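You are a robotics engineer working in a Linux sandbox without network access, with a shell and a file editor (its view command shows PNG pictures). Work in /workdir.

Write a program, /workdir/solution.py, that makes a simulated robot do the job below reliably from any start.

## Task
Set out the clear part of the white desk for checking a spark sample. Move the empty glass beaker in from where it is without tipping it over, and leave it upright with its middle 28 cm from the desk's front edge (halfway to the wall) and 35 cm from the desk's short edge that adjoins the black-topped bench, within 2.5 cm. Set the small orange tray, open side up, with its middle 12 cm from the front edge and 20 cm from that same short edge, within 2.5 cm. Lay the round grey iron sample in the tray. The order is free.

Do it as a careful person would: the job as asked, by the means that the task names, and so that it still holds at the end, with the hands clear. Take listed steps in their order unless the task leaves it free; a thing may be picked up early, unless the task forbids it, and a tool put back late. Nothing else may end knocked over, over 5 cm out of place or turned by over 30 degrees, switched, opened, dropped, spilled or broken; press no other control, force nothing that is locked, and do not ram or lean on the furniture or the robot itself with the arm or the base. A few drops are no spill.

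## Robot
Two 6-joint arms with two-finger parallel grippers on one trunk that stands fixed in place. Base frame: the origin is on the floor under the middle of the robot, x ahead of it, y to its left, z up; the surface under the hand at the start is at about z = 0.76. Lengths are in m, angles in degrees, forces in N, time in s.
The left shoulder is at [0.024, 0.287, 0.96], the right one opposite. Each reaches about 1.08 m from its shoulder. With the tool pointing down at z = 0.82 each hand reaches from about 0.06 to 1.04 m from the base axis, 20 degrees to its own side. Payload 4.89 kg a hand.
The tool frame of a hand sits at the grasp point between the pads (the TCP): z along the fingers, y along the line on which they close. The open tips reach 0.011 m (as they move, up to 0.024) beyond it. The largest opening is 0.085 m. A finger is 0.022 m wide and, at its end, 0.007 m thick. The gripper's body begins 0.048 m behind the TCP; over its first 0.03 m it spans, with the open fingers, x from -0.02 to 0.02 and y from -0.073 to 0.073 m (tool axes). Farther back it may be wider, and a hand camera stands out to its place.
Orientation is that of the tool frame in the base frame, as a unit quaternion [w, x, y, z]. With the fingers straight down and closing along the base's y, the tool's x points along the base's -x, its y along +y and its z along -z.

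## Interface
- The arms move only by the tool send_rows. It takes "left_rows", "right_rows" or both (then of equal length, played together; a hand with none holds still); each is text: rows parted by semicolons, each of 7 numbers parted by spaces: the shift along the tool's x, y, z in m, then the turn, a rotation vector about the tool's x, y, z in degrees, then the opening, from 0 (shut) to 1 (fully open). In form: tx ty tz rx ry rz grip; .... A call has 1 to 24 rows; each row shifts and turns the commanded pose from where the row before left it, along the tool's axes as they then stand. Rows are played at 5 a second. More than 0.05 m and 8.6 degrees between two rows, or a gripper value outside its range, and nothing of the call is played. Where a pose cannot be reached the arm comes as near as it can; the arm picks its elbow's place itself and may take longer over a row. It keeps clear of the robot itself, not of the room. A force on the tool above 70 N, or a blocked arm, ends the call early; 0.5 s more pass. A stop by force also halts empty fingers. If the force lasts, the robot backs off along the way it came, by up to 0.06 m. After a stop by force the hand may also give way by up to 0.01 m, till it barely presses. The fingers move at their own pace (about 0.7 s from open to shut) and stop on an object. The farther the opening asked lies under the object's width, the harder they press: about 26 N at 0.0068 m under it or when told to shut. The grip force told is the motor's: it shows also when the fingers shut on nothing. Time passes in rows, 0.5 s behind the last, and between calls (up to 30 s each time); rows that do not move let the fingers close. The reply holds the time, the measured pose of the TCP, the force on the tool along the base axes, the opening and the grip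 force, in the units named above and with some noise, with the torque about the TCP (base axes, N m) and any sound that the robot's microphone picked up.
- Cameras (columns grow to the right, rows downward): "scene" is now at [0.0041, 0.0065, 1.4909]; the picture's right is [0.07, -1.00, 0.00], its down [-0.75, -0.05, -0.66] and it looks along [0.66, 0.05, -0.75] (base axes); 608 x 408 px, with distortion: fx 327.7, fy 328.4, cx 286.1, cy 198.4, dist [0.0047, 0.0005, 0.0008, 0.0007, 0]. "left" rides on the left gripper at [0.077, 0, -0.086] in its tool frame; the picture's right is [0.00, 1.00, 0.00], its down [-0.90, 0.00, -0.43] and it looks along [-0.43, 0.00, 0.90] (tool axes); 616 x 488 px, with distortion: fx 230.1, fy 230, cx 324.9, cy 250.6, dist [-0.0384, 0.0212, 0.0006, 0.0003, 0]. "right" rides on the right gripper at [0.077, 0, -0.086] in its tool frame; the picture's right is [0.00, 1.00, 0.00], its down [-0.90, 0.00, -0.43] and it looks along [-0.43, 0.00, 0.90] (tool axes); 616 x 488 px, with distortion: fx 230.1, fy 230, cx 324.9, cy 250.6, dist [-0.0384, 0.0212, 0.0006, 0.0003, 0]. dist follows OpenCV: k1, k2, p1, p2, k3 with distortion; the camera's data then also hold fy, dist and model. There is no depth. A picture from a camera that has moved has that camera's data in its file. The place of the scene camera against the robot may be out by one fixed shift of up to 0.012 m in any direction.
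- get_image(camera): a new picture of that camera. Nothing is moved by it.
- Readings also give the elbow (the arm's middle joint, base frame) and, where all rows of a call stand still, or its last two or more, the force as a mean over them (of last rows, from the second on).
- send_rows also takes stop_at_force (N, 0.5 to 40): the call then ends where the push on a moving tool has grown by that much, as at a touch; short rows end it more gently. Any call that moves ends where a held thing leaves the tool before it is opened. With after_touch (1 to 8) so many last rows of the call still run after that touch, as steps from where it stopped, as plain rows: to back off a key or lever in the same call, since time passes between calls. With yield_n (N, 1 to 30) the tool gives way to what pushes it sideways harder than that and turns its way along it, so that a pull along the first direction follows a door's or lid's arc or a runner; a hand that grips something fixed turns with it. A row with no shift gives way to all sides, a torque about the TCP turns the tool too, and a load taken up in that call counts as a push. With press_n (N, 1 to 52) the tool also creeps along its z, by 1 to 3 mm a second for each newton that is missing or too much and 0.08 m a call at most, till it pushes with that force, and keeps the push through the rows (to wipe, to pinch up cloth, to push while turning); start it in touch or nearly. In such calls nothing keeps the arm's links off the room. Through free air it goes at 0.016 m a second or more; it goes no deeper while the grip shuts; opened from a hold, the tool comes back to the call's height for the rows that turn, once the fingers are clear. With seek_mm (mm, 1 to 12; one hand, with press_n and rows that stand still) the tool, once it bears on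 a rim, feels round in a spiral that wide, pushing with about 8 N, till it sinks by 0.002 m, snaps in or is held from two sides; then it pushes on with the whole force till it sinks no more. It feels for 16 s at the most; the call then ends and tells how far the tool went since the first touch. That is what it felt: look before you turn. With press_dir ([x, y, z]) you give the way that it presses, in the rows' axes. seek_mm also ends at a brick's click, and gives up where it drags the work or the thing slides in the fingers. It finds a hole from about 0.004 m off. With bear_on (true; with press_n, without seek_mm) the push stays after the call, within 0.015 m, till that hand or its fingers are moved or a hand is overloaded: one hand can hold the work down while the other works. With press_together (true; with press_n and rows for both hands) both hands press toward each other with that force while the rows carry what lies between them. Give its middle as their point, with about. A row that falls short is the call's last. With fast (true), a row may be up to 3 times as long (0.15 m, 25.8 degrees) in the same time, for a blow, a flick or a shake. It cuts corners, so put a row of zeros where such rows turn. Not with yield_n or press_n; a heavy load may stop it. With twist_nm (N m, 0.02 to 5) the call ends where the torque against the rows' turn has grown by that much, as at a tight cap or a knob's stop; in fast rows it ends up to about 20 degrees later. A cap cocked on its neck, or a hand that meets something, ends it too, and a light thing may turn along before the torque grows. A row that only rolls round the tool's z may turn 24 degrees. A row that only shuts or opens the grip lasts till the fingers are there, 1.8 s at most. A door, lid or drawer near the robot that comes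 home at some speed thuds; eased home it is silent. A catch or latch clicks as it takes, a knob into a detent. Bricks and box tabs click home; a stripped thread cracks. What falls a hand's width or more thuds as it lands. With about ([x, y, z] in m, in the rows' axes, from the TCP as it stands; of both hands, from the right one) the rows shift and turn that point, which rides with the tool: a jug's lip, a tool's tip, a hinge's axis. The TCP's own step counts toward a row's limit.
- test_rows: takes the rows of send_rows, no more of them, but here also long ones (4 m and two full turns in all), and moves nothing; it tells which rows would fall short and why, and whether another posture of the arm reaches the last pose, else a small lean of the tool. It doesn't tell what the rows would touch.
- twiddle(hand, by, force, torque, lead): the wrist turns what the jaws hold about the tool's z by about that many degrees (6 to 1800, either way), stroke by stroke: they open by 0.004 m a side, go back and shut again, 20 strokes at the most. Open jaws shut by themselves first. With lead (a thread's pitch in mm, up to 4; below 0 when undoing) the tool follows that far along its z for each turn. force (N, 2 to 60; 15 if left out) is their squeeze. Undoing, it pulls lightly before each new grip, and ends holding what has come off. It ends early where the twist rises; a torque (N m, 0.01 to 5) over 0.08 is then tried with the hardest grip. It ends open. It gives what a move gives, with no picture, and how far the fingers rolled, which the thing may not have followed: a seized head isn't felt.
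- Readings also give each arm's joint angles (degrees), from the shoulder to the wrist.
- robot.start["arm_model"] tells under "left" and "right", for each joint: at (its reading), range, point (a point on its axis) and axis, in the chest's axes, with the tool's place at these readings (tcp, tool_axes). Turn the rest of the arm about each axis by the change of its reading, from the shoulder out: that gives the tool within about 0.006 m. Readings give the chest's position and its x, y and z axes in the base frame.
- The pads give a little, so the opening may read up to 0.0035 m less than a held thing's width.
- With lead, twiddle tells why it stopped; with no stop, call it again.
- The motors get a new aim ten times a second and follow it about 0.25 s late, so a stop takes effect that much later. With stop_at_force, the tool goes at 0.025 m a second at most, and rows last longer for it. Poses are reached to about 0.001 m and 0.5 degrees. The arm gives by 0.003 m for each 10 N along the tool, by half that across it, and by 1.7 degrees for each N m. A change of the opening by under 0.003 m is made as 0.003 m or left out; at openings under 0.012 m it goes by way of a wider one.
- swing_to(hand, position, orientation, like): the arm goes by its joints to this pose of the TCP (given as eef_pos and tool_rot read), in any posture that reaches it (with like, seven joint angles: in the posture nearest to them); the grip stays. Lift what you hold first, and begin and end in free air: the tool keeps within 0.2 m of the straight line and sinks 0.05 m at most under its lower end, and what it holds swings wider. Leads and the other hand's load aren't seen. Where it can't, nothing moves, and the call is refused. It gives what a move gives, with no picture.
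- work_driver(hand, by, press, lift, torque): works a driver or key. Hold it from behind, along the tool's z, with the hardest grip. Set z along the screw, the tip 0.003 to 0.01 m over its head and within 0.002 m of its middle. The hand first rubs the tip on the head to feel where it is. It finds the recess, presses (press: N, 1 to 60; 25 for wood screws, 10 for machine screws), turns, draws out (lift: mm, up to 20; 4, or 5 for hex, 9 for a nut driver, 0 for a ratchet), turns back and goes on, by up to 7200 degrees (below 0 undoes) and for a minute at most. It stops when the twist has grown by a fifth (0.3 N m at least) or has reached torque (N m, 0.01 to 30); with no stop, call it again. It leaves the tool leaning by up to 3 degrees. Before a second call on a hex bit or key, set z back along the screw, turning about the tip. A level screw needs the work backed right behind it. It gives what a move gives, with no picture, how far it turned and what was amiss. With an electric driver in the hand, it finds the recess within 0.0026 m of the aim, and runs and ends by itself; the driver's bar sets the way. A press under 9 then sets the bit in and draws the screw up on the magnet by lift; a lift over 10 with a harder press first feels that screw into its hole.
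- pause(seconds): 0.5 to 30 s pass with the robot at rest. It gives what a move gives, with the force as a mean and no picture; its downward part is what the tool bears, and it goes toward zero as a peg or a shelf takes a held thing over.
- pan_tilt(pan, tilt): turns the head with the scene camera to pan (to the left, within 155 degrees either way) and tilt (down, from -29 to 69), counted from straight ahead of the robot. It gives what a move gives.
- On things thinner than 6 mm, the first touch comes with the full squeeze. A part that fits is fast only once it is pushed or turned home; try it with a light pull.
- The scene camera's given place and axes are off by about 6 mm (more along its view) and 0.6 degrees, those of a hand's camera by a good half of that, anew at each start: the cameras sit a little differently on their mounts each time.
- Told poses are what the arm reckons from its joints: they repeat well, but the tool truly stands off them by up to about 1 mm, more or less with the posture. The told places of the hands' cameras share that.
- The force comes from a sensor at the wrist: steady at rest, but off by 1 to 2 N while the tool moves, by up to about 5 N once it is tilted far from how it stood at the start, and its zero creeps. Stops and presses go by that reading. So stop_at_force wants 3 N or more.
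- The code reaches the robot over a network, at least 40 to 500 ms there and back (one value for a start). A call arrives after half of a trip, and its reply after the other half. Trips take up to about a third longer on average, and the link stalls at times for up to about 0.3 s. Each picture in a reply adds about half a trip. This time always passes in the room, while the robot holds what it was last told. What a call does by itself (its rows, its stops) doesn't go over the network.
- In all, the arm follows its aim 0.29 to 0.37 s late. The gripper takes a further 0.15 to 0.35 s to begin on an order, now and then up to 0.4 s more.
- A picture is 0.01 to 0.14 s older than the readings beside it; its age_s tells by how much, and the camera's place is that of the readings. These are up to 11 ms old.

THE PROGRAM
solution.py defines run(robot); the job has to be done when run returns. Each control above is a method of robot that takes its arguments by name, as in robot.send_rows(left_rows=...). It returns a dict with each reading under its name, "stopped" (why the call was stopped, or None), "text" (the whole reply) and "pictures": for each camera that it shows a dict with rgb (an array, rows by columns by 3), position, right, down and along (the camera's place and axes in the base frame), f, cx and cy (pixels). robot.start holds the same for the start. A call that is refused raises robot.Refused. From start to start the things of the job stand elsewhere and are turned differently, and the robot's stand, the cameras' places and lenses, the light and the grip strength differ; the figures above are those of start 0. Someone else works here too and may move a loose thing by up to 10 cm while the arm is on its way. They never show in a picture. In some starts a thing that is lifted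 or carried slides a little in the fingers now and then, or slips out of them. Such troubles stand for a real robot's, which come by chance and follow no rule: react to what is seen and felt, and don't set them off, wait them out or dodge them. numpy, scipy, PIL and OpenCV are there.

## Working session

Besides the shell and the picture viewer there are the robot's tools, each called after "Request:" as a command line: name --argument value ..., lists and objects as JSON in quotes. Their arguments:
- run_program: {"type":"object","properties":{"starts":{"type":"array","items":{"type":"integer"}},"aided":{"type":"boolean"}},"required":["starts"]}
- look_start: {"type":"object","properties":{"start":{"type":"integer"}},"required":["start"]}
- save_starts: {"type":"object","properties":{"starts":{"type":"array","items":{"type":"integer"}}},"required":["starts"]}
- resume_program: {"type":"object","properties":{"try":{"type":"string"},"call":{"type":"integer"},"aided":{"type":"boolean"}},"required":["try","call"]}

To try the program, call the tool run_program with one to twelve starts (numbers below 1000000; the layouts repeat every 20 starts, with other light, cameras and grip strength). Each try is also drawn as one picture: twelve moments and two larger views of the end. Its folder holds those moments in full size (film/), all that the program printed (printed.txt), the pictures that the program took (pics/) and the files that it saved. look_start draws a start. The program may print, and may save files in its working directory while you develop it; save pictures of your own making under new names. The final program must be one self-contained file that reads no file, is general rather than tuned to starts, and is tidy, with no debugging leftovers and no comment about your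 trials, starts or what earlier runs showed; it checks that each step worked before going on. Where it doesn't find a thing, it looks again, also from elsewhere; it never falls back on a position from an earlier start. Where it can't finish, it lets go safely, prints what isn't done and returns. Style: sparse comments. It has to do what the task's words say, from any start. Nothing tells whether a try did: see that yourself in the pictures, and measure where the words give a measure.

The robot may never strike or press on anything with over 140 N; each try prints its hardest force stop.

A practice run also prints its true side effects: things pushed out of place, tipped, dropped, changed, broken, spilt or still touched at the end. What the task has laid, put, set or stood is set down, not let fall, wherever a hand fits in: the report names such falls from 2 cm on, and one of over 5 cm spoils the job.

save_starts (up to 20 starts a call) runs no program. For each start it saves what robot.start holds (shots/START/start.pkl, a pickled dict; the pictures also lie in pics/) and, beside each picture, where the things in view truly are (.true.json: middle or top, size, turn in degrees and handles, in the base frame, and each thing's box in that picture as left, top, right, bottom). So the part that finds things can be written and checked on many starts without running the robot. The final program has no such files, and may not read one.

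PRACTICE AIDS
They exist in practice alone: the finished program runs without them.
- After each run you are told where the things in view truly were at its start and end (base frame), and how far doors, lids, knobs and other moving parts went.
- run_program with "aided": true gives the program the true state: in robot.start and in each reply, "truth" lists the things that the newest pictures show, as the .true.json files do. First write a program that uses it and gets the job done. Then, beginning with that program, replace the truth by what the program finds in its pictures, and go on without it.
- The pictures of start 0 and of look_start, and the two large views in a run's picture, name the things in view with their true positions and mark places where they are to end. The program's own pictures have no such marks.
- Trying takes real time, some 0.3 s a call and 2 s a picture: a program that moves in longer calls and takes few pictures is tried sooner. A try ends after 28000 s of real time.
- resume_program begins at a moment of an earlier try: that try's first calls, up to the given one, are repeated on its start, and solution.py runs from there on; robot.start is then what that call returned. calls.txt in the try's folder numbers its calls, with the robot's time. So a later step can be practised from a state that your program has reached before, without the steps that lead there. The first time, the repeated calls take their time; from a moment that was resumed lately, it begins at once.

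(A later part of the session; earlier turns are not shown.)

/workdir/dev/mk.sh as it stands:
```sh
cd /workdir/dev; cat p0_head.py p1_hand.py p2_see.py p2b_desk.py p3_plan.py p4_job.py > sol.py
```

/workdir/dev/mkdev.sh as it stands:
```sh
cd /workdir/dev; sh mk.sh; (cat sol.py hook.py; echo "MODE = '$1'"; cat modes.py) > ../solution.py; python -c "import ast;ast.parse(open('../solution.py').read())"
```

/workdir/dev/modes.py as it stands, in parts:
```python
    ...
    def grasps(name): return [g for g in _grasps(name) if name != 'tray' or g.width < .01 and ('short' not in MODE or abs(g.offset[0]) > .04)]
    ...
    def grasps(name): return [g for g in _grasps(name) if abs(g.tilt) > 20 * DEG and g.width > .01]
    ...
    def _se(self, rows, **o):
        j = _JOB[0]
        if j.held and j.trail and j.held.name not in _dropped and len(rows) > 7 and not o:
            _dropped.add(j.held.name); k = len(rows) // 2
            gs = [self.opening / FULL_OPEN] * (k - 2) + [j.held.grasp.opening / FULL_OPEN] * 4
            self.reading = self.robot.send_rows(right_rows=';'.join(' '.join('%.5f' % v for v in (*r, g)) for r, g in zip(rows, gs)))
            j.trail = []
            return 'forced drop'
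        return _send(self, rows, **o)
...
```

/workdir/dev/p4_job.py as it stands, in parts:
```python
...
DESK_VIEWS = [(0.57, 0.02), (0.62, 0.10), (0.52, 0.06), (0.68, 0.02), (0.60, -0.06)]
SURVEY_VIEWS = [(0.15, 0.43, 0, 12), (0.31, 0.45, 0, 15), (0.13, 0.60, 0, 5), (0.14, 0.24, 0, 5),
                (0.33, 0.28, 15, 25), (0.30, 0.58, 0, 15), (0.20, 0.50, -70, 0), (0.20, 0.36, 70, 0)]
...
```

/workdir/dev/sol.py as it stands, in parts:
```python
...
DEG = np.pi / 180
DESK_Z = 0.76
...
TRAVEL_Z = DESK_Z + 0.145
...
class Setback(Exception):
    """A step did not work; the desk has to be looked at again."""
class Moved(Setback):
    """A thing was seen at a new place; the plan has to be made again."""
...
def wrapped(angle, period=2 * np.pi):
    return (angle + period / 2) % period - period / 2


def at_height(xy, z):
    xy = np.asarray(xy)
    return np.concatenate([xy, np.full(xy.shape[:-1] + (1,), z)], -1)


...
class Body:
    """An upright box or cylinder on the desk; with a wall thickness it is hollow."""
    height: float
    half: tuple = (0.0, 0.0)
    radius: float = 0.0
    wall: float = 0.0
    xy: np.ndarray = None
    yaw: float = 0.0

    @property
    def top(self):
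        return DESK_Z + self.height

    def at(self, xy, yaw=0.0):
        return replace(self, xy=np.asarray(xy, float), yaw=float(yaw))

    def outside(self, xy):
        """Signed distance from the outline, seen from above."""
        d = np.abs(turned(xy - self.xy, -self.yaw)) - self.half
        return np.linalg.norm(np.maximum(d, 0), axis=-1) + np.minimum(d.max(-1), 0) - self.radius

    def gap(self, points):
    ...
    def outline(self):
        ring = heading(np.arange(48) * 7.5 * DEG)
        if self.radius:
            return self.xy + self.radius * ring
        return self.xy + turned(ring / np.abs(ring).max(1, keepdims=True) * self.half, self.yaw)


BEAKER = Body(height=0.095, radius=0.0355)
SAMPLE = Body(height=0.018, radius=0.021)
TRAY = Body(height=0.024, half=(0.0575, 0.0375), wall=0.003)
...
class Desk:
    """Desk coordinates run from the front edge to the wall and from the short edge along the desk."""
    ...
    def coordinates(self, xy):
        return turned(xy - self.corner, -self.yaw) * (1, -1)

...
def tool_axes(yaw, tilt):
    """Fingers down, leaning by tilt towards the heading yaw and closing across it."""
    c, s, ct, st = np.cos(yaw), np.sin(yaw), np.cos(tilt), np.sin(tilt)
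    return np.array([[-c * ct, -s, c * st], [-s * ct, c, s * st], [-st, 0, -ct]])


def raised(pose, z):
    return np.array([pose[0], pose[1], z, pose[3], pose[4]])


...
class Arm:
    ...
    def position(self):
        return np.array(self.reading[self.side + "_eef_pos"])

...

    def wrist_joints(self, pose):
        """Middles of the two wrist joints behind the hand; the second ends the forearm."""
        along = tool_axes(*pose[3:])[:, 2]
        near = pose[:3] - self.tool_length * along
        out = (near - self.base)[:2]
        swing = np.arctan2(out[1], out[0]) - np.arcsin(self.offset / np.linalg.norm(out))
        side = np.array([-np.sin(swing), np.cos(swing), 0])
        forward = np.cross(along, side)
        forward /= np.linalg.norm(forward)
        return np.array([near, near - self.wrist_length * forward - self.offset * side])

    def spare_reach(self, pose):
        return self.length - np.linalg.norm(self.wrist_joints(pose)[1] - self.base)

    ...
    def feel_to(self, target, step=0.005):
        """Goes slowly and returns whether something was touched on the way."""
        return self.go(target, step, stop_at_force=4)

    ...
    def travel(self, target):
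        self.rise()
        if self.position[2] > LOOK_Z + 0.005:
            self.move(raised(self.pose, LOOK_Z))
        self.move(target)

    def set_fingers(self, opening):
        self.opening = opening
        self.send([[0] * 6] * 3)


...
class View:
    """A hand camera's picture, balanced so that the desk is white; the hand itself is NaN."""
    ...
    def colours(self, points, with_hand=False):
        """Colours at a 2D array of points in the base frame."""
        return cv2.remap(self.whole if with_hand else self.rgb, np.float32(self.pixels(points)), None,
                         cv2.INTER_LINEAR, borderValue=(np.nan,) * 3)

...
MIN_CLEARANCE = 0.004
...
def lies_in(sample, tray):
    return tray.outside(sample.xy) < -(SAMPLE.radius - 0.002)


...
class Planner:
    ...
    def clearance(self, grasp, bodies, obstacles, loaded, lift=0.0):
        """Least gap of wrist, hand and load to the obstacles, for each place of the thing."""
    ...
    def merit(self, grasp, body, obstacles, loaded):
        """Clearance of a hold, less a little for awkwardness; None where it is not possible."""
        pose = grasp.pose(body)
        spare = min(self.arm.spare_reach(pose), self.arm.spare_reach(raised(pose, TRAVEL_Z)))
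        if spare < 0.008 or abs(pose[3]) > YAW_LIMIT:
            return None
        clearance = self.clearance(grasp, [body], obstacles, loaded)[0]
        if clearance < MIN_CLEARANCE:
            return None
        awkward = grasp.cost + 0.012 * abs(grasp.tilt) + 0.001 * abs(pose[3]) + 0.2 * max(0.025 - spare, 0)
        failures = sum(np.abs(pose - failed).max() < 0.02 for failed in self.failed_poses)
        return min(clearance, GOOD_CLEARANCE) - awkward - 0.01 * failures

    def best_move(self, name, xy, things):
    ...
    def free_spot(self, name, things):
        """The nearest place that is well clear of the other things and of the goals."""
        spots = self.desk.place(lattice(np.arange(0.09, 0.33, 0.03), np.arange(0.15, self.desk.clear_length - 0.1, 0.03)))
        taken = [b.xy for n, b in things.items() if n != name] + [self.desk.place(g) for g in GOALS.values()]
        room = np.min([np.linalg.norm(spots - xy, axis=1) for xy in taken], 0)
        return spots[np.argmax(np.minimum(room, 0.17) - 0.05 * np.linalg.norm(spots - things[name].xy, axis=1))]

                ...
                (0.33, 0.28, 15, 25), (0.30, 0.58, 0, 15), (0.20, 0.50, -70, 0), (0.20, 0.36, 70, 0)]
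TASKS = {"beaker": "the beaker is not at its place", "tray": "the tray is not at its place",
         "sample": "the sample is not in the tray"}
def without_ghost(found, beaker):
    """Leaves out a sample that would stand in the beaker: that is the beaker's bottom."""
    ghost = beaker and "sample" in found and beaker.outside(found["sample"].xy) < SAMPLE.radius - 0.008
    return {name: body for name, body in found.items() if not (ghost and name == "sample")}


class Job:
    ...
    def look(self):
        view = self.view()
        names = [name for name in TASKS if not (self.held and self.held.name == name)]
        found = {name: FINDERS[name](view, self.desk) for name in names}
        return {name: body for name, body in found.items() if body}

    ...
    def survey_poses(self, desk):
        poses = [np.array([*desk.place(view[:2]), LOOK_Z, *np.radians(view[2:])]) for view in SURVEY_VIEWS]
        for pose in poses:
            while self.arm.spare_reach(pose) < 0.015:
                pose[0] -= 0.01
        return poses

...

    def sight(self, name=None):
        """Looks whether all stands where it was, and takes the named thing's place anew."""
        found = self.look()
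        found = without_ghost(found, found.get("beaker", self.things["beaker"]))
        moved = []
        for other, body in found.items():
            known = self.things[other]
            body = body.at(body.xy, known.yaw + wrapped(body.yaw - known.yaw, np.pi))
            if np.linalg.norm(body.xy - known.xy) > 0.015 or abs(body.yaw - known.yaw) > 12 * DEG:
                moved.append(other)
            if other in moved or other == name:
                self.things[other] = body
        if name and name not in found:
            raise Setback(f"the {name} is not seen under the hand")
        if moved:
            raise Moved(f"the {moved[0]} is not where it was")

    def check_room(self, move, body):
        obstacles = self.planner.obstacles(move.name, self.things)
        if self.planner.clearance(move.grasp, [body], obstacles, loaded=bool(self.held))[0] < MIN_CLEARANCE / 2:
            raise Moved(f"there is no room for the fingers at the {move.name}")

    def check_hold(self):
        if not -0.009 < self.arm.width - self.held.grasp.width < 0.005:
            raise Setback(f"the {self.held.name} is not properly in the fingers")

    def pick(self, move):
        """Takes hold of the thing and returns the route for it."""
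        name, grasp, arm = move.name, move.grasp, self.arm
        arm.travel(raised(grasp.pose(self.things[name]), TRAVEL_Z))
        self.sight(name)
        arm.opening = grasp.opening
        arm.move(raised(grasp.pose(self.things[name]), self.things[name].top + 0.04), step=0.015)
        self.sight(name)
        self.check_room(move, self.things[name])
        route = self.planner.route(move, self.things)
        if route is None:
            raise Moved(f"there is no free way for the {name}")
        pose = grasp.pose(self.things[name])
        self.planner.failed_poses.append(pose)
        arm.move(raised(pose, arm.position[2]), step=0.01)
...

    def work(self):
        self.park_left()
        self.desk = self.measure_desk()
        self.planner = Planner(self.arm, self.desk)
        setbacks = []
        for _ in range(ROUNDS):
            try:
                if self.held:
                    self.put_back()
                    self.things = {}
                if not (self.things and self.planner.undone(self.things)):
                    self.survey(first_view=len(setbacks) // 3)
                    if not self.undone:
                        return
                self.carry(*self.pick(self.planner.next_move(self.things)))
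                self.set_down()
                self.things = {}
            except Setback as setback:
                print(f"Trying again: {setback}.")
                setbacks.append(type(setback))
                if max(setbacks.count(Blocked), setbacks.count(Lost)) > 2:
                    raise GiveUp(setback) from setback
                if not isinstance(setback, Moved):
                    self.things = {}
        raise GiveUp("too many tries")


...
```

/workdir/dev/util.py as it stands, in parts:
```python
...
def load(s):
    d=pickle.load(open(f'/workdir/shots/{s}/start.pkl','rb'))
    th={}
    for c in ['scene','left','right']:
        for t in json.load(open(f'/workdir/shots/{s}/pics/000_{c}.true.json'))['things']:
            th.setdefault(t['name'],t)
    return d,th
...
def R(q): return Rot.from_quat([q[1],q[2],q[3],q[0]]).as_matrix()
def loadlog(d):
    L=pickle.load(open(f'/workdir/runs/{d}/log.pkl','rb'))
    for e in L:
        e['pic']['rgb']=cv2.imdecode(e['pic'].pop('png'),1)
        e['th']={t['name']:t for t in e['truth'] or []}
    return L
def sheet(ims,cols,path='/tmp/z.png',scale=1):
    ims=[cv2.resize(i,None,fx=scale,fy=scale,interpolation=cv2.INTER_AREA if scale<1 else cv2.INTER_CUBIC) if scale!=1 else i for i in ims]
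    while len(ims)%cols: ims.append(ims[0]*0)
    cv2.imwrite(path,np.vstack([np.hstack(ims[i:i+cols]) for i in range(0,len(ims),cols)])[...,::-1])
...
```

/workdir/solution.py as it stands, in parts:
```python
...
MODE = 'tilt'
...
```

```bash
cd /workdir/dev; python - <<'E'
s=open('p1_hand.py').read()
s=s.replace('''    def wrist_joints(self, pose):''','''    @property
    def gripping(self):
        return self.reading[self.side + "_finger_force"] > 5

    def wrist_joints(self, pose):''')
open('p1_hand.py','w').write(s)
s=open('p3_plan.py').read()
s=s.replace("failures = sum(np.abs(pose - failed).max() < 0.02 for failed in self.failed_poses)","failures = sum(np.allclose(pose, failed, atol=0.05) for failed in self.failed_poses)")
open('p3_plan.py','w').write(s)
s=open('p4_job.py').read()
a=s.index("    def sight(self");b=s.index("    def work(self")
s=s[:a]+'''    def sight(self, name=None):
        """Takes the named thing's place anew and returns the things that are not where they were."""
        found = self.look()
        found = without_ghost(found, found.get("beaker", self.things["beaker"]))
        if name and name not in found:
            raise Setback(f"the {name} is not seen under the hand")
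        moved = []
        for other, body in found.items():
            known = self.things[other]
            body = body.at(body.xy, known.yaw + wrapped(body.yaw - known.yaw, np.pi))
            if np.linalg.norm(body.xy - known.xy) > 0.015 or abs(body.yaw - known.yaw) > 12 * DEG:
                moved.append(other)
            if other in moved or other == name:
                self.things[other] = body
        return moved

    def check_places(self, name=None):
        for other in self.sight(name):
            raise Moved(f"the {other} is not where it was")

    def check_room(self, move, body):
        obstacles = self.planner.obstacles(move.name, self.things)
        if self.planner.clearance(move.grasp, [body], obstacles, loaded=bool(self.held))[0] < MIN_CLEARANCE / 2:
            raise Moved(f"there is no room for the fingers at the {move.name}")

    def check_hold(self):
        if not (self.arm.gripping and -0.009 < self.arm.width - self.held.grasp.width < 0.005):
            raise Setback(f"the {self.held.name} is not properly in the fingers")

    def pick(self, move):
        """Takes hold of the thing and returns the route for it."""
        name, grasp, arm = move.name, move.grasp, self.arm
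        self.planner.failed_poses.append(grasp.pose(self.things[name]))
        arm.travel(raised(grasp.pose(self.things[name]), TRAVEL_Z))
        self.check_places(name)
        arm.opening = grasp.opening
        arm.move(raised(grasp.pose(self.things[name]), self.things[name].top + 0.04), step=0.015)
        self.check_places(name)
        self.check_room(move, self.things[name])
        route = self.planner.route(move, self.things)
        if route is None:
            raise Moved(f"there is no free way for the {name}")
        pose = grasp.pose(self.things[name])
        arm.move(raised(pose, arm.position[2]), step=0.01)
        if arm.feel_to(pose):
            raise Setback(f"the fingers touched something on the way down to the {name}")
        self.check_places()
        self.held, self.trail = move, []
        arm.set_fingers(max(grasp.width - 0.012, 0))
        self.check_hold()
        self.planner.failed_poses.pop()
        return route

    def carry(self, lift, places):
        name = self.held.name
        for place in [self.things[name], *places]:
            pose = self.held.grasp.pose(place) + (0, 0, lift, 0, 0)
            self.arm.move(pose, step=CARRY_STEP[name])
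            self.trail.append(pose)
            self.check_hold()
        self.things[name] = places[-1]

    def lower(self):
        """Goes down until the held thing bears; returns how far above the desk that is."""
        standing = DESK_Z + self.held.grasp.height
        below = raised(self.arm.pose, standing - 0.006)
        self.arm.feel_to(below, step=0.0025)
        if self.arm.position[2] > standing + 0.008:
            self.arm.feel_to(below, step=0.0025)  # a true touch stops it again at once
        return self.arm.position[2] - standing

    def set_down(self):
        move, end = self.held, self.held.end
        into_tray = move.name == "sample" and lies_in(end, self.things["tray"])
        if "tray" in self.sight("tray" if into_tray else None) and into_tray:
            raise Moved("the tray is not where it was")
        if into_tray:
            end = end.at(self.things["tray"].xy, end.yaw)
            self.arm.move(raised(move.grasp.pose(end), self.arm.position[2]), step=0.005)
        self.check_room(move, end)
        self.check_hold()
        if self.lower() > 0.018 and into_tray:
            raise Setback("the sample met the tray's rim")
        self.let_go()

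    def let_go(self):
        if self.arm.gripping:
            self.arm.set_fingers(self.held.grasp.opening)
        self.held = None
        self.arm.move(raised(self.arm.pose, max(self.arm.position[2] + 0.02, TRAVEL_Z)), step=0.012)

    def put_back(self):
        """Frees the hand; what it still holds goes back the way it came and is set down."""
        with suppress(Setback):
            for pose in reversed(self.trail):
                if self.arm.gripping:
                    self.arm.move(pose, step=CARRY_STEP[self.held.name])
        with suppress(Setback):
            if self.arm.gripping:
                self.lower()
        self.let_go()

'''+s[b:]
s=s.replace('TASKS = {"beaker"','CARRY_STEP = {"beaker": 0.007, "tray": 0.011, "sample": 0.011}\nTASKS = {"beaker"')
open('p4_job.py','w').write(s)
E
sh mkdev.sh 'aside back'
cat > t_cov.py <<'E'
from util import *
import sol as S
class Rb: pass
d,th=load(0);rb=Rb();rb.start=d
pic=dict(d['pictures']['right']);cam=np.array([pic[k] for k in('right','down','along')])@R(d['right_tool_rot'])
rows=[]
for cx,cy in [(.441,.35),(.541,.30)]:
    j=S.Job(rb);desk=S.Desk(np.array([cx,cy]),0,.706);views=[]
    for p in j.survey_poses(desk):
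        A=S.tool_axes(*p[3:]);q=dict(pic,position=p[:3]+A@(.077,0,-.086),rgb=np.full_like(pic['rgb'],200))
        q['right'],q['down'],q['along']=cam@A.T;views.append(S.View(q,p[:3],A,.085))
    print([ (p[:2].round(2).tolist()) for p in j.survey_poses(desk)])
    out=[]
    for b,need,far in [(S.BEAKER,.8,.36),(S.TRAY,.8,.5),(S.SAMPLE,.9,.5)]:
        t=[]
        for u in np.arange(.04,.53,.04):
            r=''
            for v in np.arange(.04,.75,.04):
                o=b.at(desk.place((u,v)),np.pi/2);P=S.at_height(o.outline(),o.top)
                ok=[np.isfinite(w.colours(P[None])[0,:,0]).mean()>=need and np.linalg.norm(P.mean(0)-w.position)<far for w in views]
                r+=str(sum(ok)) if not ok[0] else chr(ord('A')+sum(ok)-1)
            t.append(r)
        out.append(t)
    for l in zip(*out): print('   '.join(l))
E
python t_cov.py
```

```text
[[0.59, -0.08], [0.75, -0.1], [0.57, -0.25], [0.58, 0.11], [0.77, 0.07], [0.74, -0.23], [0.64, -0.15], [0.64, -0.01]]
001112222222222211   111122222343222211   11122CCCDEEECCCC21
011111CCCCECCCB111   11111BCCDEEDCCCB11   1111BCCDDEEEDCCBB1
11111BBCCEECCCBB11   1111BBCCDEEDDCCBB1   111BBBCDEEEEDDCBBB
11111BBCDEEECCBB11   111BBCCDDEEEDDCBBB   111BBCDDEEEEEDDCBB
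1101CCCBCEDDBCCCB0   112CCCDDEEEEDDDCCC   12CCCDDEEFFFFEEDDD
1000DC22DDFF34EDB1   11DDCCEEFGGGFFFEDD   1DDDDEEFGGFFGFFEEC
001133424EEE434E11   1BCCDEFEEEEFFFFEDC   1CCDEEFHGEEFGGEEED
111124334FEE433431   11BC4445FFFE4444DD   11CEE467FFFFG64EED
11112322DFFE222222   111333444FFF33333C   113E4455FFFFG4334D
111122214444211210   11233444EFFF533332   1144344FGFFGG43334
000112112343111100   11233444EFFFF33332   1133344FGFFGG53333
000111111222111100   11222133DEFFE32121   11222223FEEF542221
000011100121100000   111211212343422100   111221133445442111
[[0.69, -0.13], [0.85, -0.15], [0.67, -0.3], [0.68, 0.06], [0.87, 0.02], [0.84, -0.28], [0.74, -0.2], [0.74, -0.06]]
001112222222222211   111122222343222211   11122CCCDEEECCCC21
011111CCCCECCCB111   11111BCCDEEDCCCB11   1111BCCDDEEEDCCBB1
11111BBCCEECCCBB11   1111BBCCDEEDDCCBB1   111BBBCDEEEEDDCBBB
11111BBCDEEECCBB11   111BBCCDDEEEDDCBBB   111BBCDDEEEEEDDCBB
1101CCCBCEDDBCCCB0   112CCCDDEEEEDDDCCC   12CCCDDEEFFFFEEDDD
1000DC22DDFF34EDB1   11DDCCEEFGGGFFFEDD   1DDDDEEFGGFFGFFEEC
001133424EEE434E11   1BCCDEFEEEEFFFFEDC   1CCDEEFHGEEFGGEEED
111124334FEE433431   11BC4445FFFE4444DD   11CEE467FFFFG64EED
11112322DFFE222222   111333444FFF33333C   113E4455FFFFG4334D
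111122214444211210   11233444EFFF533332   1144344FGFFGG43334
000112112343111100   11233444EFFFF33332   1133344FGFFGG53333
000111111222111100   11222133DEFFE32121   11222223FEEF542221
000011100121100000   111211212343422100   111221133445442111
```

Request:
run_program --starts '[3,18]' --aided true

```text
start 3: the program ran to its end; ended at 361 s after 157 calls; force stops 0; side effects: none; picture: runs/012_start3/film.png
truly, at the start (base frame, m): lab beaker middle [0.723, -0.185, 0.807], turned 137.0 degrees; spectrometer desk top top [0.72, -0.01, 0.76], turned -90.0 degrees; small sample tray middle [0.831, -0.19, 0.772], turned -90.0 degrees; spark sample middle [0.605, -0.173, 0.769], turned 176.0 degrees
truly, at the end (base frame, m): lab beaker middle [0.773, -0.004, 0.807], turned 135.0 degrees; spectrometer desk top top [0.72, -0.01, 0.76], turned -90.0 degrees; small sample tray middle [0.612, 0.148, 0.772], turned -91.0 degrees; spark sample middle [0.614, 0.148, 0.773], turned 174.0 degrees; bench cloth middle [0.513, 0.568, 0.901], its own corners [[0.4, 0.657, 0.901], [0.422, 0.461, 0.901], [0.619, 0.482, 0.901], [0.597, 0.678, 0.901]], 100% lying open; metallurgical microscope power switch middle [0.485, 0.75, 0.941], turned to -0.0 degrees (shut 0.0, open 24.0); metallurgical microscope photo button middle [0.485, 0.798, 0.946], slid to -0.0 (shut 0.0, open 0.004)
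truly, parts that move: metallurgical microscope power switch turns from 0 (shut) to 24 (open) degrees: -0 at the start, -0 to -0 on the way, -0 at the end; metallurgical microscope photo button slides from 0 (shut) to 4 (open) mm: -0 at the start, -0 to -0 on the way, -0 at the end
NOTE forced sample_in True
Trying again: forced put back.
NOTE forced tray True
Trying again: stopped in row 15 (right hand): the held thing left the tool; the commanded pose is now the meas
NOTE forced beaker False
Trying again: forced put back.
Trying again: forced put back.
Done: beaker and tray stand at their places and the sample lies in the tray.

start 18: the program ran to its end; ended at 269 s after 139 calls; force stops 0; side effects: none; picture: runs/012_start18/film.png
truly, at the start (base frame, m): lab beaker middle [0.649, -0.241, 0.807], turned 38.0 degrees; spectrometer desk top top [0.72, -0.01, 0.76], turned -90.0 degrees; small sample tray middle [0.542, -0.265, 0.772], turned -90.0 degrees; spark sample middle [0.627, -0.092, 0.769], turned 71.0 degrees; keyboard middle [0.66, -0.59, 0.773], turned -87.0 degrees; flat monitor middle [0.91, -0.65, 0.92], turned -93.0 degrees; bench cloth middle [0.513, 0.568, 0.901], its own corners [[0.4, 0.657, 0.901], [0.421, 0.461, 0.901], [0.619, 0.482, 0.901], [0.597, 0.678, 0.901]], 100% lying open
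truly, at the end (base frame, m): lab beaker middle [0.768, -0.002, 0.807], turned 45.0 degrees; spectrometer desk top top [0.72, -0.01, 0.76], turned -90.0 degrees; small sample tray middle [0.611, 0.151, 0.772], turned -90.0 degrees; spark sample middle [0.613, 0.151, 0.773], turned 65.0 degrees; bench cloth middle [0.513, 0.568, 0.901], its own corners [[0.4, 0.657, 0.901], [0.421, 0.461, 0.901], [0.619, 0.482, 0.901], [0.597, 0.678, 0.901]], 100% lying open; metallurgical microscope power switch middle [0.485, 0.75, 0.941], turned to -0.0 degrees (shut 0.0, open 24.0)
truly, parts that move: focus knob turns from 0 (shut) to 270 (open) degrees: 0 at the start, 0 to 0 on the way, 0 at the end; metallurgical microscope power switch turns from 0 (shut) to 24 (open) degrees: -0 at the start, -0 to -0 on the way, -0 at the end
NOTE forced sample_in True
Trying again: forced put back.
NOTE forced tray True
Trying again: forced put back.
NOTE forced beaker True
Trying again: forced put back.
Done: beaker and tray stand at their places and the sample lies in the tray.
```

```bash
cd /workdir/dev; python - <<'E'
s=open('p4_job.py').read()
a=s.index("SURVEY_VIEWS = ");b=s.index("CARRY_STEP = ")
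s=s[:a]+'''SURVEY_VIEWS = [(0.15, 0.43, 0, 12), (0.13, 0.60, 0, 5), (0.31, 0.45, 0, 15), (0.14, 0.24, 0, 5),
                (0.33, 0.28, 15, 25), (0.32, 0.60, 0, 15), (0.22, 0.67, 0, 0), (0.08, 0.67, 0, 0),
                (0.20, 0.50, -70, 0), (0.20, 0.36, 70, 0), (0.24, 0.14, 0, 5)]  # place, yaw and tilt in degrees
'''+s[b:]
open('p4_job.py','w').write(s)
E
sh mkdev.sh 'aside'; python t_cov.py | head -14; grep -h "seen\|NOTE" ../runs/012_start3/trace.txt | grep -B2 "forced beaker"; grep -B3 -A6 "left the tool; the commanded pose is now the measured one$" ../runs/012_start3/trace.txt | grep -v "seen\|Trying" | cut -c1-170
```

```text
[[0.59, -0.08], [0.57, -0.25], [0.75, -0.1], [0.58, 0.11], [0.77, 0.07], [0.76, -0.25], [0.66, -0.32], [0.52, -0.32], [0.64, -0.15], [0.64, -0.01], [0.68, 0.21]]
001112222223333322   111122222454333322   11122CCCDFFFDDDD32
011111CCCCFDDDC222   11111BCCDFFFEEED33   1111BCCDEFGGFEEDD3
11111BBCCEFDEDDD33   2222CCDDEFGFFEEDD3   222CCCDFGHGGFFEDDD
22222CCDDEFGDDCD33   222CCDDEFFGGFFEDDD   222CCDEFGHGGGFFEDD
2212DDDCDEDECDDED2   223DDDEFGHFFEEEEEE   23DDDEEGHHHFFEFEEE
2111ED33EDFG45GFD3   22EEDDFFGHIHGGGGFF   2EEEEFFGIJHHHGHGGE
112244535EFF434F22   2CDDEFGFFGGHGGHGFE   2DDEFFGIIGGHIHGGGF
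112224344FEE433542   22CD5555HHHF4466FF   22DFF569HHHHH76GGF
11222322DFFE222333   222444456HGG33344D   224F5456HHHGG5556F
122232214454211220   11343344EFGG533443   1255444FGGGHG44445
011222112443011100   12344344EFFFF34443   1244454FGFGGG64444
000111111222011100   12333133EFFFE33233   22333323FFFF553333
000011100121111100   222322222343322100   222332134444442111
     seen tray [ 0.8307 -0.1909] 89
     seen beaker [ 0.7207 -0.185 ] 0 tray [ 0.8251 -0.1196] -49 sample [ 0.604  -0.1729] 0
NOTE forced beaker False
  #39 t=81.2 r 3  [0.8675, -0.184, 0.7934] w 0.0029 24.7 [-0.3, 0.9, -0.8] 
  #40 t=82.7 r 3  [0.8671, -0.1842, 0.8181] w 0.0029 24.7 [0.5, 1.2, -1.4] 
  #41 t=86.5 r 24  [0.8434, -0.076, 0.8187] w 0.0 24.0 [0.8, 0.1, 0.3] stopped in row 15 (right hand): the held thing left the tool; the commanded pose is now the measure
  #42 t=90.4 r 15  [0.8671, -0.1849, 0.818] w 0.0 24.6 [0.3, 1.0, -0.9] 
  #43 t=93.8 r 13 F [0.8672, -0.1842, 0.7873] w 0.0 24.2 [0.5, 0.6, -0.5] 
  #44 t=95.7 r 3  [0.8672, -0.1842, 0.7873] w 0.0221 0.0 [0.3, 0.5, -0.5] 
  #45 t=98.5 r 10  [0.8677, -0.1841, 0.9049] w 0.0221 0.1 [-0.1, 0.4, -1.1] 
  #46 t=100.6 r 3  [0.8678, -0.1841, 0.9048] w 0.0852 0.0 [-0.1, 0.4, -1.2] 
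```

Request:
run_program --starts '[4,15]' --aided true

```text
start 4: the program ran to its end; ended at 200 s after 100 calls; force stops 0; side effects: none; picture: runs/013_start4/film.png
truly, at the start (base frame, m): lab beaker middle [0.673, -0.081, 0.807], turned -153.0 degrees; spectrometer desk top top [0.72, -0.01, 0.76], turned -90.0 degrees; small sample tray middle [0.804, -0.197, 0.772], turned -90.0 degrees; spark sample middle [0.531, -0.101, 0.769], turned -106.0 degrees; keyboard middle [0.66, -0.59, 0.773], turned -87.0 degrees; flat monitor middle [0.91, -0.65, 0.92], turned -93.0 degrees; bench cloth middle [0.513, 0.568, 0.901], its own corners [[0.4, 0.657, 0.901], [0.422, 0.461, 0.901], [0.619, 0.482, 0.901], [0.597, 0.678, 0.901]], 100% lying open
truly, at the end (base frame, m): lab beaker middle [0.766, 0.001, 0.807], turned -154.0 degrees; spectrometer desk top top [0.72, -0.01, 0.76], turned -90.0 degrees; small sample tray middle [0.605, 0.152, 0.772], turned -90.0 degrees; spark sample middle [0.605, 0.153, 0.773], turned -105.0 degrees; bench cloth middle [0.513, 0.568, 0.901], its own corners [[0.4, 0.657, 0.901], [0.422, 0.461, 0.901], [0.619, 0.482, 0.901], [0.597, 0.678, 0.901]], 100% lying open
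truly, parts that move: focus knob turns from 0 (shut) to 270 (open) degrees: 0 at the start, 0 to 0 on the way, 0 at the end
NOTE forced sample_in True
NOTE forced tray True
NOTE forced beaker True
Done: beaker and tray stand at their places and the sample lies in the tray.

start 15: the program ran to its end; ended at 164 s after 96 calls; force stops 0; side effects: none; picture: runs/013_start15/film.png
truly, at the start (base frame, m): lab beaker middle [0.525, -0.228, 0.807], turned -95.0 degrees; spectrometer desk top top [0.67, -0.01, 0.76], turned -90.0 degrees; small sample tray middle [0.63, -0.219, 0.772], turned -90.0 degrees; spark sample middle [0.598, -0.038, 0.769], turned 72.0 degrees; flat monitor middle [0.86, -0.65, 0.92], turned -93.0 degrees; keyboard middle [0.61, -0.59, 0.773], turned -87.0 degrees
truly, at the end (base frame, m): lab beaker middle [0.716, 0.001, 0.807], turned -99.0 degrees; spectrometer desk top top [0.67, -0.01, 0.76], turned -90.0 degrees; small sample tray middle [0.558, 0.147, 0.772], turned -90.0 degrees; spark sample middle [0.558, 0.147, 0.773], turned 72.0 degrees; bench cloth middle [0.463, 0.568, 0.901], its own corners [[0.35, 0.657, 0.901], [0.372, 0.461, 0.901], [0.569, 0.482, 0.901], [0.547, 0.678, 0.901]], 100% lying open; focus knob middle [0.51, 0.71, 0.948], turned to 0.0 degrees (shut 0.0, open 270.0); metallurgical microscope power switch middle [0.435, 0.75, 0.941], turned to -0.0 degrees (shut 0.0, open 24.0); metallurgical microscope photo button middle [0.435, 0.798, 0.946], slid to -0.0 (shut 0.0, open 0.004); microscope lamp knob middle [0.429, 0.86, 0.94], turned to 0.0 degrees (shut 0.0, open 120.0)
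truly, parts that move: focus knob turns from 0 (shut) to 270 (open) degrees: 0 at the start, 0 to 0 on the way, 0 at the end; metallurgical microscope power switch turns from 0 (shut) to 24 (open) degrees: -0 at the start, -0 to -0 on the way, -0 at the end; metallurgical microscope photo button slides from 0 (shut) to 4 (open) mm: -0 at the start, -0 to -0 on the way, -0 at the end; microscope lamp knob turns from 0 (shut) to 120 (open) degrees: 0 at the start, 0 to 0 on the way, 0 at the end
NOTE forced sample_in True
NOTE forced tray True
NOTE forced beaker True
Done: beaker and tray stand at their places and the sample lies in the tray.
```

```bash
cd /workdir/dev; sed -i 's/return self.reading\[self.side + "_finger_force"\] > 5/return self.reading[self.side + "_finger_force"] > 5 and self.width > 0.0008/' p1_hand.py; sh mkdev.sh 'drop'; cat > z5.py <<'E'
from util import *
import sol as S
class Rb: pass
d,th=load(3);rb=Rb();rb.start=d
arm=S.Arm(rb,'right',d);desk=S.Desk(np.array([.491,.348]),0.,.71);P=S.Planner(arm,desk)
things=dict(beaker=S.BEAKER.at((.7207,-.185)),tray=S.TRAY.at((.8251,-.1196),-49*S.DEG),sample=S.SAMPLE.at((.604,-.1729)))
xy=P.free_spot('beaker',things);print(xy,desk.coordinates(xy))
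m=P.best_move('beaker',xy,things);print(m)
if m: print(P.route(m,things))
E
python z5.py
```

```text
[0.791 0.168] [0.3  0.18]
None
```

Request:
run_program --starts '[1,16]' --aided true

```text
start 1: the program ran to its end; ended at 145 s after 89 calls; force stops 0; side effects: beaker a tipped; picture: runs/014_start1/film.png
truly, at the start (base frame, m): lab beaker middle [0.566, -0.256, 0.807], turned 15.0 degrees; spectrometer desk top top [0.72, -0.01, 0.76], turned -90.0 degrees; small sample tray middle [0.816, -0.131, 0.772], turned -90.0 degrees; spark sample middle [0.53, -0.17, 0.769], turned -176.0 degrees; bench cloth middle [0.513, 0.568, 0.901], its own corners [[0.4, 0.657, 0.901], [0.422, 0.461, 0.901], [0.619, 0.482, 0.901], [0.597, 0.678, 0.901]], 100% lying open; keyboard middle [0.66, -0.59, 0.773], turned -87.0 degrees
truly, at the end (base frame, m): lab beaker middle [0.63, -0.273, 0.793], turned 22.0 degrees; spectrometer desk top top [0.72, -0.01, 0.76], turned -90.0 degrees; small sample tray middle [0.816, -0.131, 0.772], turned -90.0 degrees; spark sample middle [0.53, -0.17, 0.769], turned -176.0 degrees; bench cloth middle [0.513, 0.568, 0.901], its own corners [[0.4, 0.657, 0.901], [0.422, 0.461, 0.901], [0.619, 0.482, 0.901], [0.597, 0.678, 0.901]], 100% lying open; metallurgical microscope power switch middle [0.485, 0.75, 0.941], turned to -0.0 degrees (shut 0.0, open 24.0); metallurgical microscope photo button middle [0.485, 0.798, 0.946], slid to -0.0 (shut 0.0, open 0.004)
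truly, parts that move: focus knob turns from 0 (shut) to 270 (open) degrees: 0 at the start, 0 to 0 on the way, 0 at the end; metallurgical microscope power switch turns from 0 (shut) to 24 (open) degrees: -0 at the start, -0 to -0 on the way, -0 at the end; metallurgical microscope photo button slides from 0 (shut) to 4 (open) mm: -0 at the start, -0 to -0 on the way, -0 at the end
Trying again: forced drop.
Trying again: could not find the beaker.
Trying again: could not find the beaker.
Trying again: could not find the beaker.
Not finished (could not find the beaker): the beaker is not at its place; the tray is not at its place; the sa

start 16: the program ran to its end; ended at 218 s after 126 calls; force stops 0; side effects: beaker a tipped; picture: runs/014_start16/film.png
truly, at the start (base frame, m): lab beaker middle [0.543, -0.273, 0.807], turned 55.0 degrees; spectrometer desk top top [0.72, -0.01, 0.76], turned -90.0 degrees; small sample tray middle [0.684, -0.203, 0.772], turned -90.0 degrees; spark sample middle [0.6, 0.018, 0.769], turned -141.0 degrees; bench cloth middle [0.513, 0.568, 0.901], its own corners [[0.4, 0.657, 0.901], [0.421, 0.461, 0.901], [0.619, 0.482, 0.901], [0.597, 0.678, 0.901]], 100% lying open
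truly, at the end (base frame, m): lab beaker middle [0.743, -0.168, 0.794], turned -31.0 degrees; spectrometer desk top top [0.72, -0.01, 0.76], turned -90.0 degrees; small sample tray middle [0.608, 0.147, 0.772], turned -90.0 degrees; spark sample middle [0.6, 0.018, 0.769], turned -141.0 degrees; bench cloth middle [0.513, 0.568, 0.901], its own corners [[0.4, 0.657, 0.901], [0.421, 0.461, 0.901], [0.619, 0.482, 0.901], [0.597, 0.678, 0.901]], 100% lying open
Trying again: forced drop.
Trying again: forced drop.
Trying again: could not find the beaker.
Trying again: could not find the beaker.
Trying again: could not find the beaker.
Not finished (could not find the beaker): the beaker is not at its place; the sample is not in the tray.
```

```bash
cd /workdir/runs; for s in 1 16; do grep -A19 "MOVE beaker" 014_start$s/trace.txt | grep -v "seen" | tail -9 | cut -c1-170; done; cd ../dev; python - <<'E'
from util import *
ims=[]
for d in ['014_start1','014_start16']:
    L=loadlog(d);i=next(i for i,e in enumerate(L) if e['th'].get('lab beaker',{}).get('tilt',0)>20)
    ims+=[L[i-1]['pic']['rgb'],L[i]['pic']['rgb'],L[i+1]['pic']['rgb']]
sheet(ims,3,scale=.7)
E
```

```text
  #18 picture beaker [0.566, -0.256, 0.807] 15.0 0 tray [0.816, -0.131, 0.772] -90.0 0 sample [0.53, -0.17, 0.769] -176.0 0
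  #19 t=27.6 r 3  [0.5679, -0.2542, 0.8241] w 0.0707 30.6 [-0.8, -1.1, 3.2] 
  #20 t=29.1 r 4  [0.5684, -0.254, 0.8472] w 0.0707 30.7 [-0.1, -0.4, -1.4] 
  #21 t=32.6 r 14  [0.6287, -0.1789, 0.848] w 0.0851 0.5 [-0.7, -1.3, 0.0] 
Trying again: forced drop.
  #22 t=34.2 r 5  [0.629, -0.1786, 0.9043] w 0.0691 28.5 [-0.7, -0.8, -1.6] 
  #23 t=35.9 r 3  [0.629, -0.1785, 0.9043] w 0.0851 0.0 [-0.8, -0.8, -0.4] 
  #24 t=37.4 r 4  [0.6392, -0.0784, 0.9646] w 0.0851 0.0 [-0.1, -0.4, 0.2] 
  #25 picture beaker [0.635, -0.271, 0.794] 22.0 89 tray [0.816, -0.131, 0.772] -90.0 0 sample [0.53, -0.17, 0.769] -176.0 0
  #55 picture beaker [0.543, -0.273, 0.807] 55.0 0 tray [0.608, 0.147, 0.772] -90.0 0 sample [0.6, 0.018, 0.769] -141.0 0
  #56 t=98.8 r 3  [0.5445, -0.2732, 0.8226] w 0.0718 32.5 [-0.2, 0.2, 1.8] 
  #57 t=100.3 r 4  [0.5435, -0.2731, 0.8477] w 0.0718 32.0 [0.0, 0.0, -1.4] 
  #58 t=103.7 r 14  [0.6046, -0.1984, 0.8476] w 0.0851 0.1 [-0.1, -0.9, 0.0] 
Trying again: forced drop.
  #59 t=105.4 r 5  [0.6049, -0.1987, 0.9056] w 0.0699 31.5 [0.0, -0.1, -1.4] 
  #60 t=107.0 r 3  [0.6048, -0.1987, 0.9055] w 0.0847 0.0 [0.2, -0.1, -0.2] 
  #61 t=108.5 r 4  [0.6391, -0.0825, 0.9642] w 0.0847 0.1 [0.1, -1.3, -1.0] 
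  #62 picture beaker [0.72, -0.156, 0.794] 159.0 88 tray [0.608, 0.147, 0.772] -90.0 0 sample [0.6, 0.018, 0.769] -141.0 0
```

View /tmp/z.png

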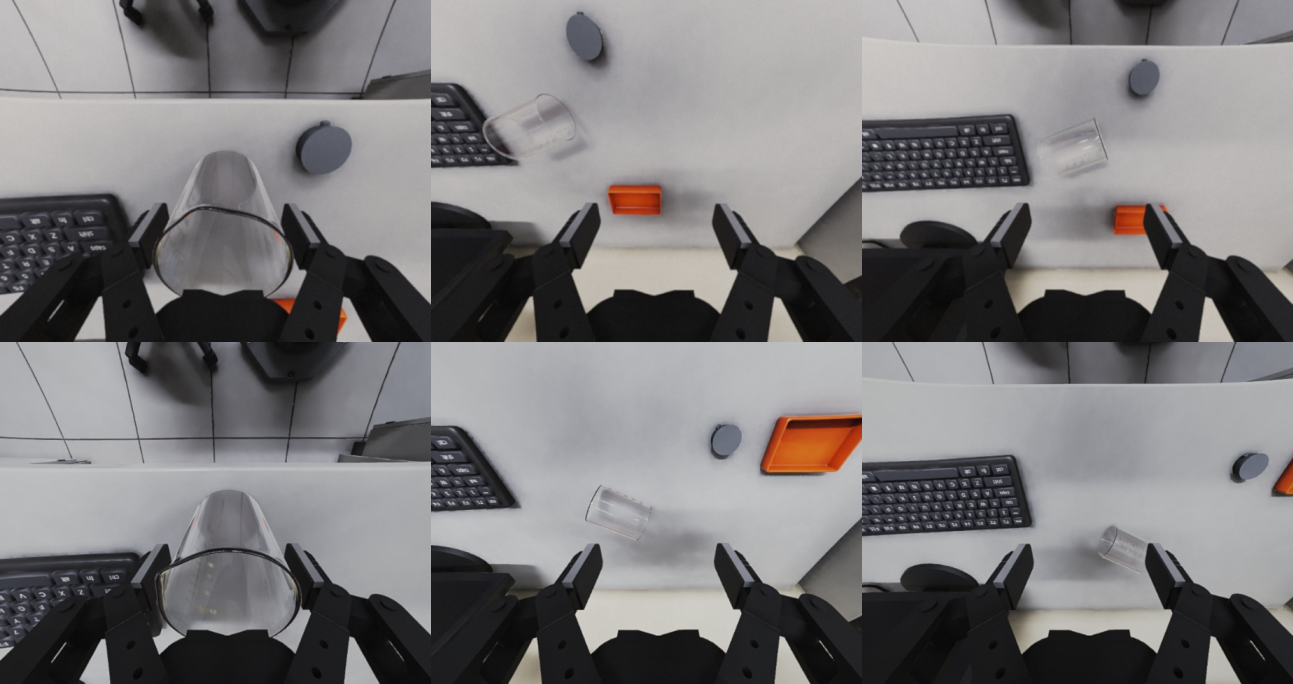

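```bash
cd /workdir/dev; python - <<'E'
s=open('p4_job.py').read()
s=s.replace('''        name = self.held.name
        for place in [self.things[name], *places]:
            pose = self.held.grasp.pose(place) + (0, 0, lift, 0, 0)
            self.arm.move(pose, step=CARRY_STEP[name])
            self.trail.append(pose)
            self.check_hold()
        self.things[name] = places[-1]
''','''        name = self.held.name
        poses = [self.held.grasp.pose(place) + (0, 0, lift, 0, 0) for place in [self.things[name], *places]]
        for pose in poses:
            self.arm.move(pose, step=CARRY_STEP[name])
            self.check_hold()
        self.things[name], self.trail = places[-1], poses
''')
s=s.replace('''        if self.arm.gripping:
            self.arm.set_fingers(self.held.grasp.opening)
''','''        self.arm.set_fingers(self.held.grasp.opening)
''')
s=s.replace('''"""Frees the hand; what it still holds goes back the way it came and is set down."""''','''"""Frees the hand. What it still holds is set down; after a whole carry, back where it stood."""''')
open('p4_job.py','w').write(s)
s=open('modes.py').read()
s=s.replace("if j.held and j.trail and j.held.name not in _dropped and len(rows) > 7 and not o:","if j.held and j.held.name not in _dropped and len(rows) > 7 and not o:")
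s=s.replace("""            j.trail = []
""","""            if 'regrip' in MODE: _send(self, [[0] * 6] * 3)
""")
open('modes.py','w').write(s)
E
sh mkdev.sh 'drop'; cat >> z5.py <<'E'
ob=P.obstacles('beaker',things)
for g in list(S.grasps('beaker'))[36:40]:
    e=things['beaker'].at(xy,0);p=g.pose(e)
    print(g.yaw,g.tilt,P.merit(g,things['beaker'],ob,False),arm.spare_reach(p),arm.spare_reach(S.raised(p,S.TRAVEL_Z)),P.clearance(g,[e],ob,True))
E
python z5.py
```

```text
[0.791 0.168] [0.3  0.18]
None
0.0 0.0 0.025 -0.01813793413425835 -0.032358808678755624 [0.1045]
0.0 0.20943951023931956 0.022486725877128168 0.021123393553121983 0.0091616754491326 [0.1045]
0.0 0.4188790204786391 0.01997345175425633 0.05509732192070793 0.04635687746371153 [0.1045]
0.0 0.6108652381980153 0.01766961714162382 0.07954648618514337 0.07429129055145678 [0.1045]
```

Request:
run_program --starts '[1,16,9]' --aided true

```text
start 1: the program ran to its end; ended at 232 s after 129 calls; force stops 0; side effects: none; picture: runs/015_start1/film.png
truly, at the start (base frame, m): lab beaker middle [0.566, -0.256, 0.807], turned 15.0 degrees; spectrometer desk top top [0.72, -0.01, 0.76], turned -90.0 degrees; small sample tray middle [0.816, -0.131, 0.772], turned -90.0 degrees; spark sample middle [0.53, -0.17, 0.769], turned -176.0 degrees; bench cloth middle [0.513, 0.568, 0.901], its own corners [[0.4, 0.657, 0.901], [0.422, 0.461, 0.901], [0.619, 0.482, 0.901], [0.597, 0.678, 0.901]], 100% lying open; keyboard middle [0.66, -0.59, 0.773], turned -87.0 degrees
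truly, at the end (base frame, m): lab beaker middle [0.767, -0.001, 0.807], turned 37.0 degrees; spectrometer desk top top [0.72, -0.01, 0.76], turned -90.0 degrees; small sample tray middle [0.61, 0.149, 0.772], turned -90.0 degrees; spark sample middle [0.611, 0.148, 0.773], turned -172.0 degrees; bench cloth middle [0.513, 0.568, 0.901], its own corners [[0.4, 0.657, 0.901], [0.422, 0.461, 0.901], [0.619, 0.482, 0.901], [0.597, 0.678, 0.901]], 100% lying open; metallurgical microscope power switch middle [0.485, 0.75, 0.941], turned to -0.0 degrees (shut 0.0, open 24.0); metallurgical microscope photo button middle [0.485, 0.798, 0.946], slid to -0.0 (shut 0.0, open 0.004)
truly, parts that move: focus knob turns from 0 (shut) to 270 (open) degrees: 0 at the start, 0 to 0 on the way, 0 at the end; metallurgical microscope power switch turns from 0 (shut) to 24 (open) degrees: -0 at the start, -0 to -0 on the way, -0 at the end; metallurgical microscope photo button slides from 0 (shut) to 4 (open) mm: -0 at the start, -0 to -0 on the way, -0 at the end
Trying again: forced drop.
Trying again: forced drop.
Trying again: forced drop.
Done: beaker and tray stand at their places and the sample lies in the tray.

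start 16: the program ran to its end; ended at 218 s after 121 calls; force stops 0; side effects: none; picture: runs/015_start16/film.png
truly, at the start (base frame, m): lab beaker middle [0.543, -0.273, 0.807], turned 55.0 degrees; spectrometer desk top top [0.72, -0.01, 0.76], turned -90.0 degrees; small sample tray middle [0.684, -0.203, 0.772], turned -90.0 degrees; spark sample middle [0.6, 0.018, 0.769], turned -141.0 degrees; bench cloth middle [0.513, 0.568, 0.901], its own corners [[0.4, 0.657, 0.901], [0.421, 0.461, 0.901], [0.619, 0.482, 0.901], [0.597, 0.678, 0.901]], 100% lying open
truly, at the end (base frame, m): lab beaker middle [0.768, -0.004, 0.807], turned 65.0 degrees; spectrometer desk top top [0.72, -0.01, 0.76], turned -90.0 degrees; small sample tray middle [0.609, 0.153, 0.772], turned -90.0 degrees; spark sample middle [0.611, 0.153, 0.773], turned 133.0 degrees; bench cloth middle [0.513, 0.568, 0.901], its own corners [[0.4, 0.657, 0.901], [0.421, 0.461, 0.901], [0.619, 0.482, 0.901], [0.597, 0.678, 0.901]], 100% lying open
Trying again: forced drop.
Trying again: forced drop.
Trying again: forced drop.
Done: beaker and tray stand at their places and the sample lies in the tray.

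start 9: the program ran to its end; ended at 406 s after 209 calls; force stops 0; side effects: none; picture: runs/015_start9/film.png
truly, at the start (base frame, m): lab beaker middle [0.573, -0.266, 0.807], turned -154.0 degrees; spectrometer desk top top [0.67, -0.01, 0.76], turned -90.0 degrees; small sample tray middle [0.844, -0.175, 0.772], turned -90.0 degrees; spark sample middle [0.511, -0.103, 0.769], turned 11.0 degrees; keyboard middle [0.61, -0.59, 0.773], turned -87.0 degrees; flat monitor middle [0.86, -0.65, 0.92], turned -93.0 degrees; bench cloth middle [0.463, 0.568, 0.901], its own corners [[0.35, 0.657, 0.901], [0.372, 0.461, 0.901], [0.569, 0.482, 0.901], [0.547, 0.678, 0.901]], 100% lying open
truly, at the end (base frame, m): lab beaker middle [0.712, -0.002, 0.807], turned -155.0 degrees; spectrometer desk top top [0.67, -0.01, 0.76], turned -90.0 degrees; small sample tray middle [0.557, 0.148, 0.772], turned -90.0 degrees; spark sample middle [0.558, 0.147, 0.773], turned -42.0 degrees; bench cloth middle [0.463, 0.568, 0.901], its own corners [[0.35, 0.657, 0.901], [0.372, 0.461, 0.901], [0.569, 0.482, 0.901], [0.547, 0.678, 0.901]], 100% lying open; focus knob middle [0.51, 0.71, 0.948], turned to 0.0 degrees (shut 0.0, open 270.0)
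truly, parts that move: focus knob turns from 0 (shut) to 270 (open) degrees: 0 at the start, 0 to 0 on the way, 0 at the end
Trying again: forced drop.
Trying again: the tray is not seen under the hand.
Trying again: forced drop.
Trying again: stopped in row 5 (right hand): the held thing left the tool; the commanded pose is now the measu
Trying again: stopped in row 4 (right hand): the held thing left the tool; the commanded pose is now the measu
Trying again: forced drop.
Trying again: stopped in row 4 (right hand): the held thing left the tool; the commanded pose is now the measu
Trying again: stopped in row 4 (right hand): the held thing left the tool; the commanded pose is now the measu
Trying again: stopped in row 7 (right hand): the held thing left the tool; the commanded pose is now the measu
Done: beaker and tray stand at their places and the sample lies in the tray.
```

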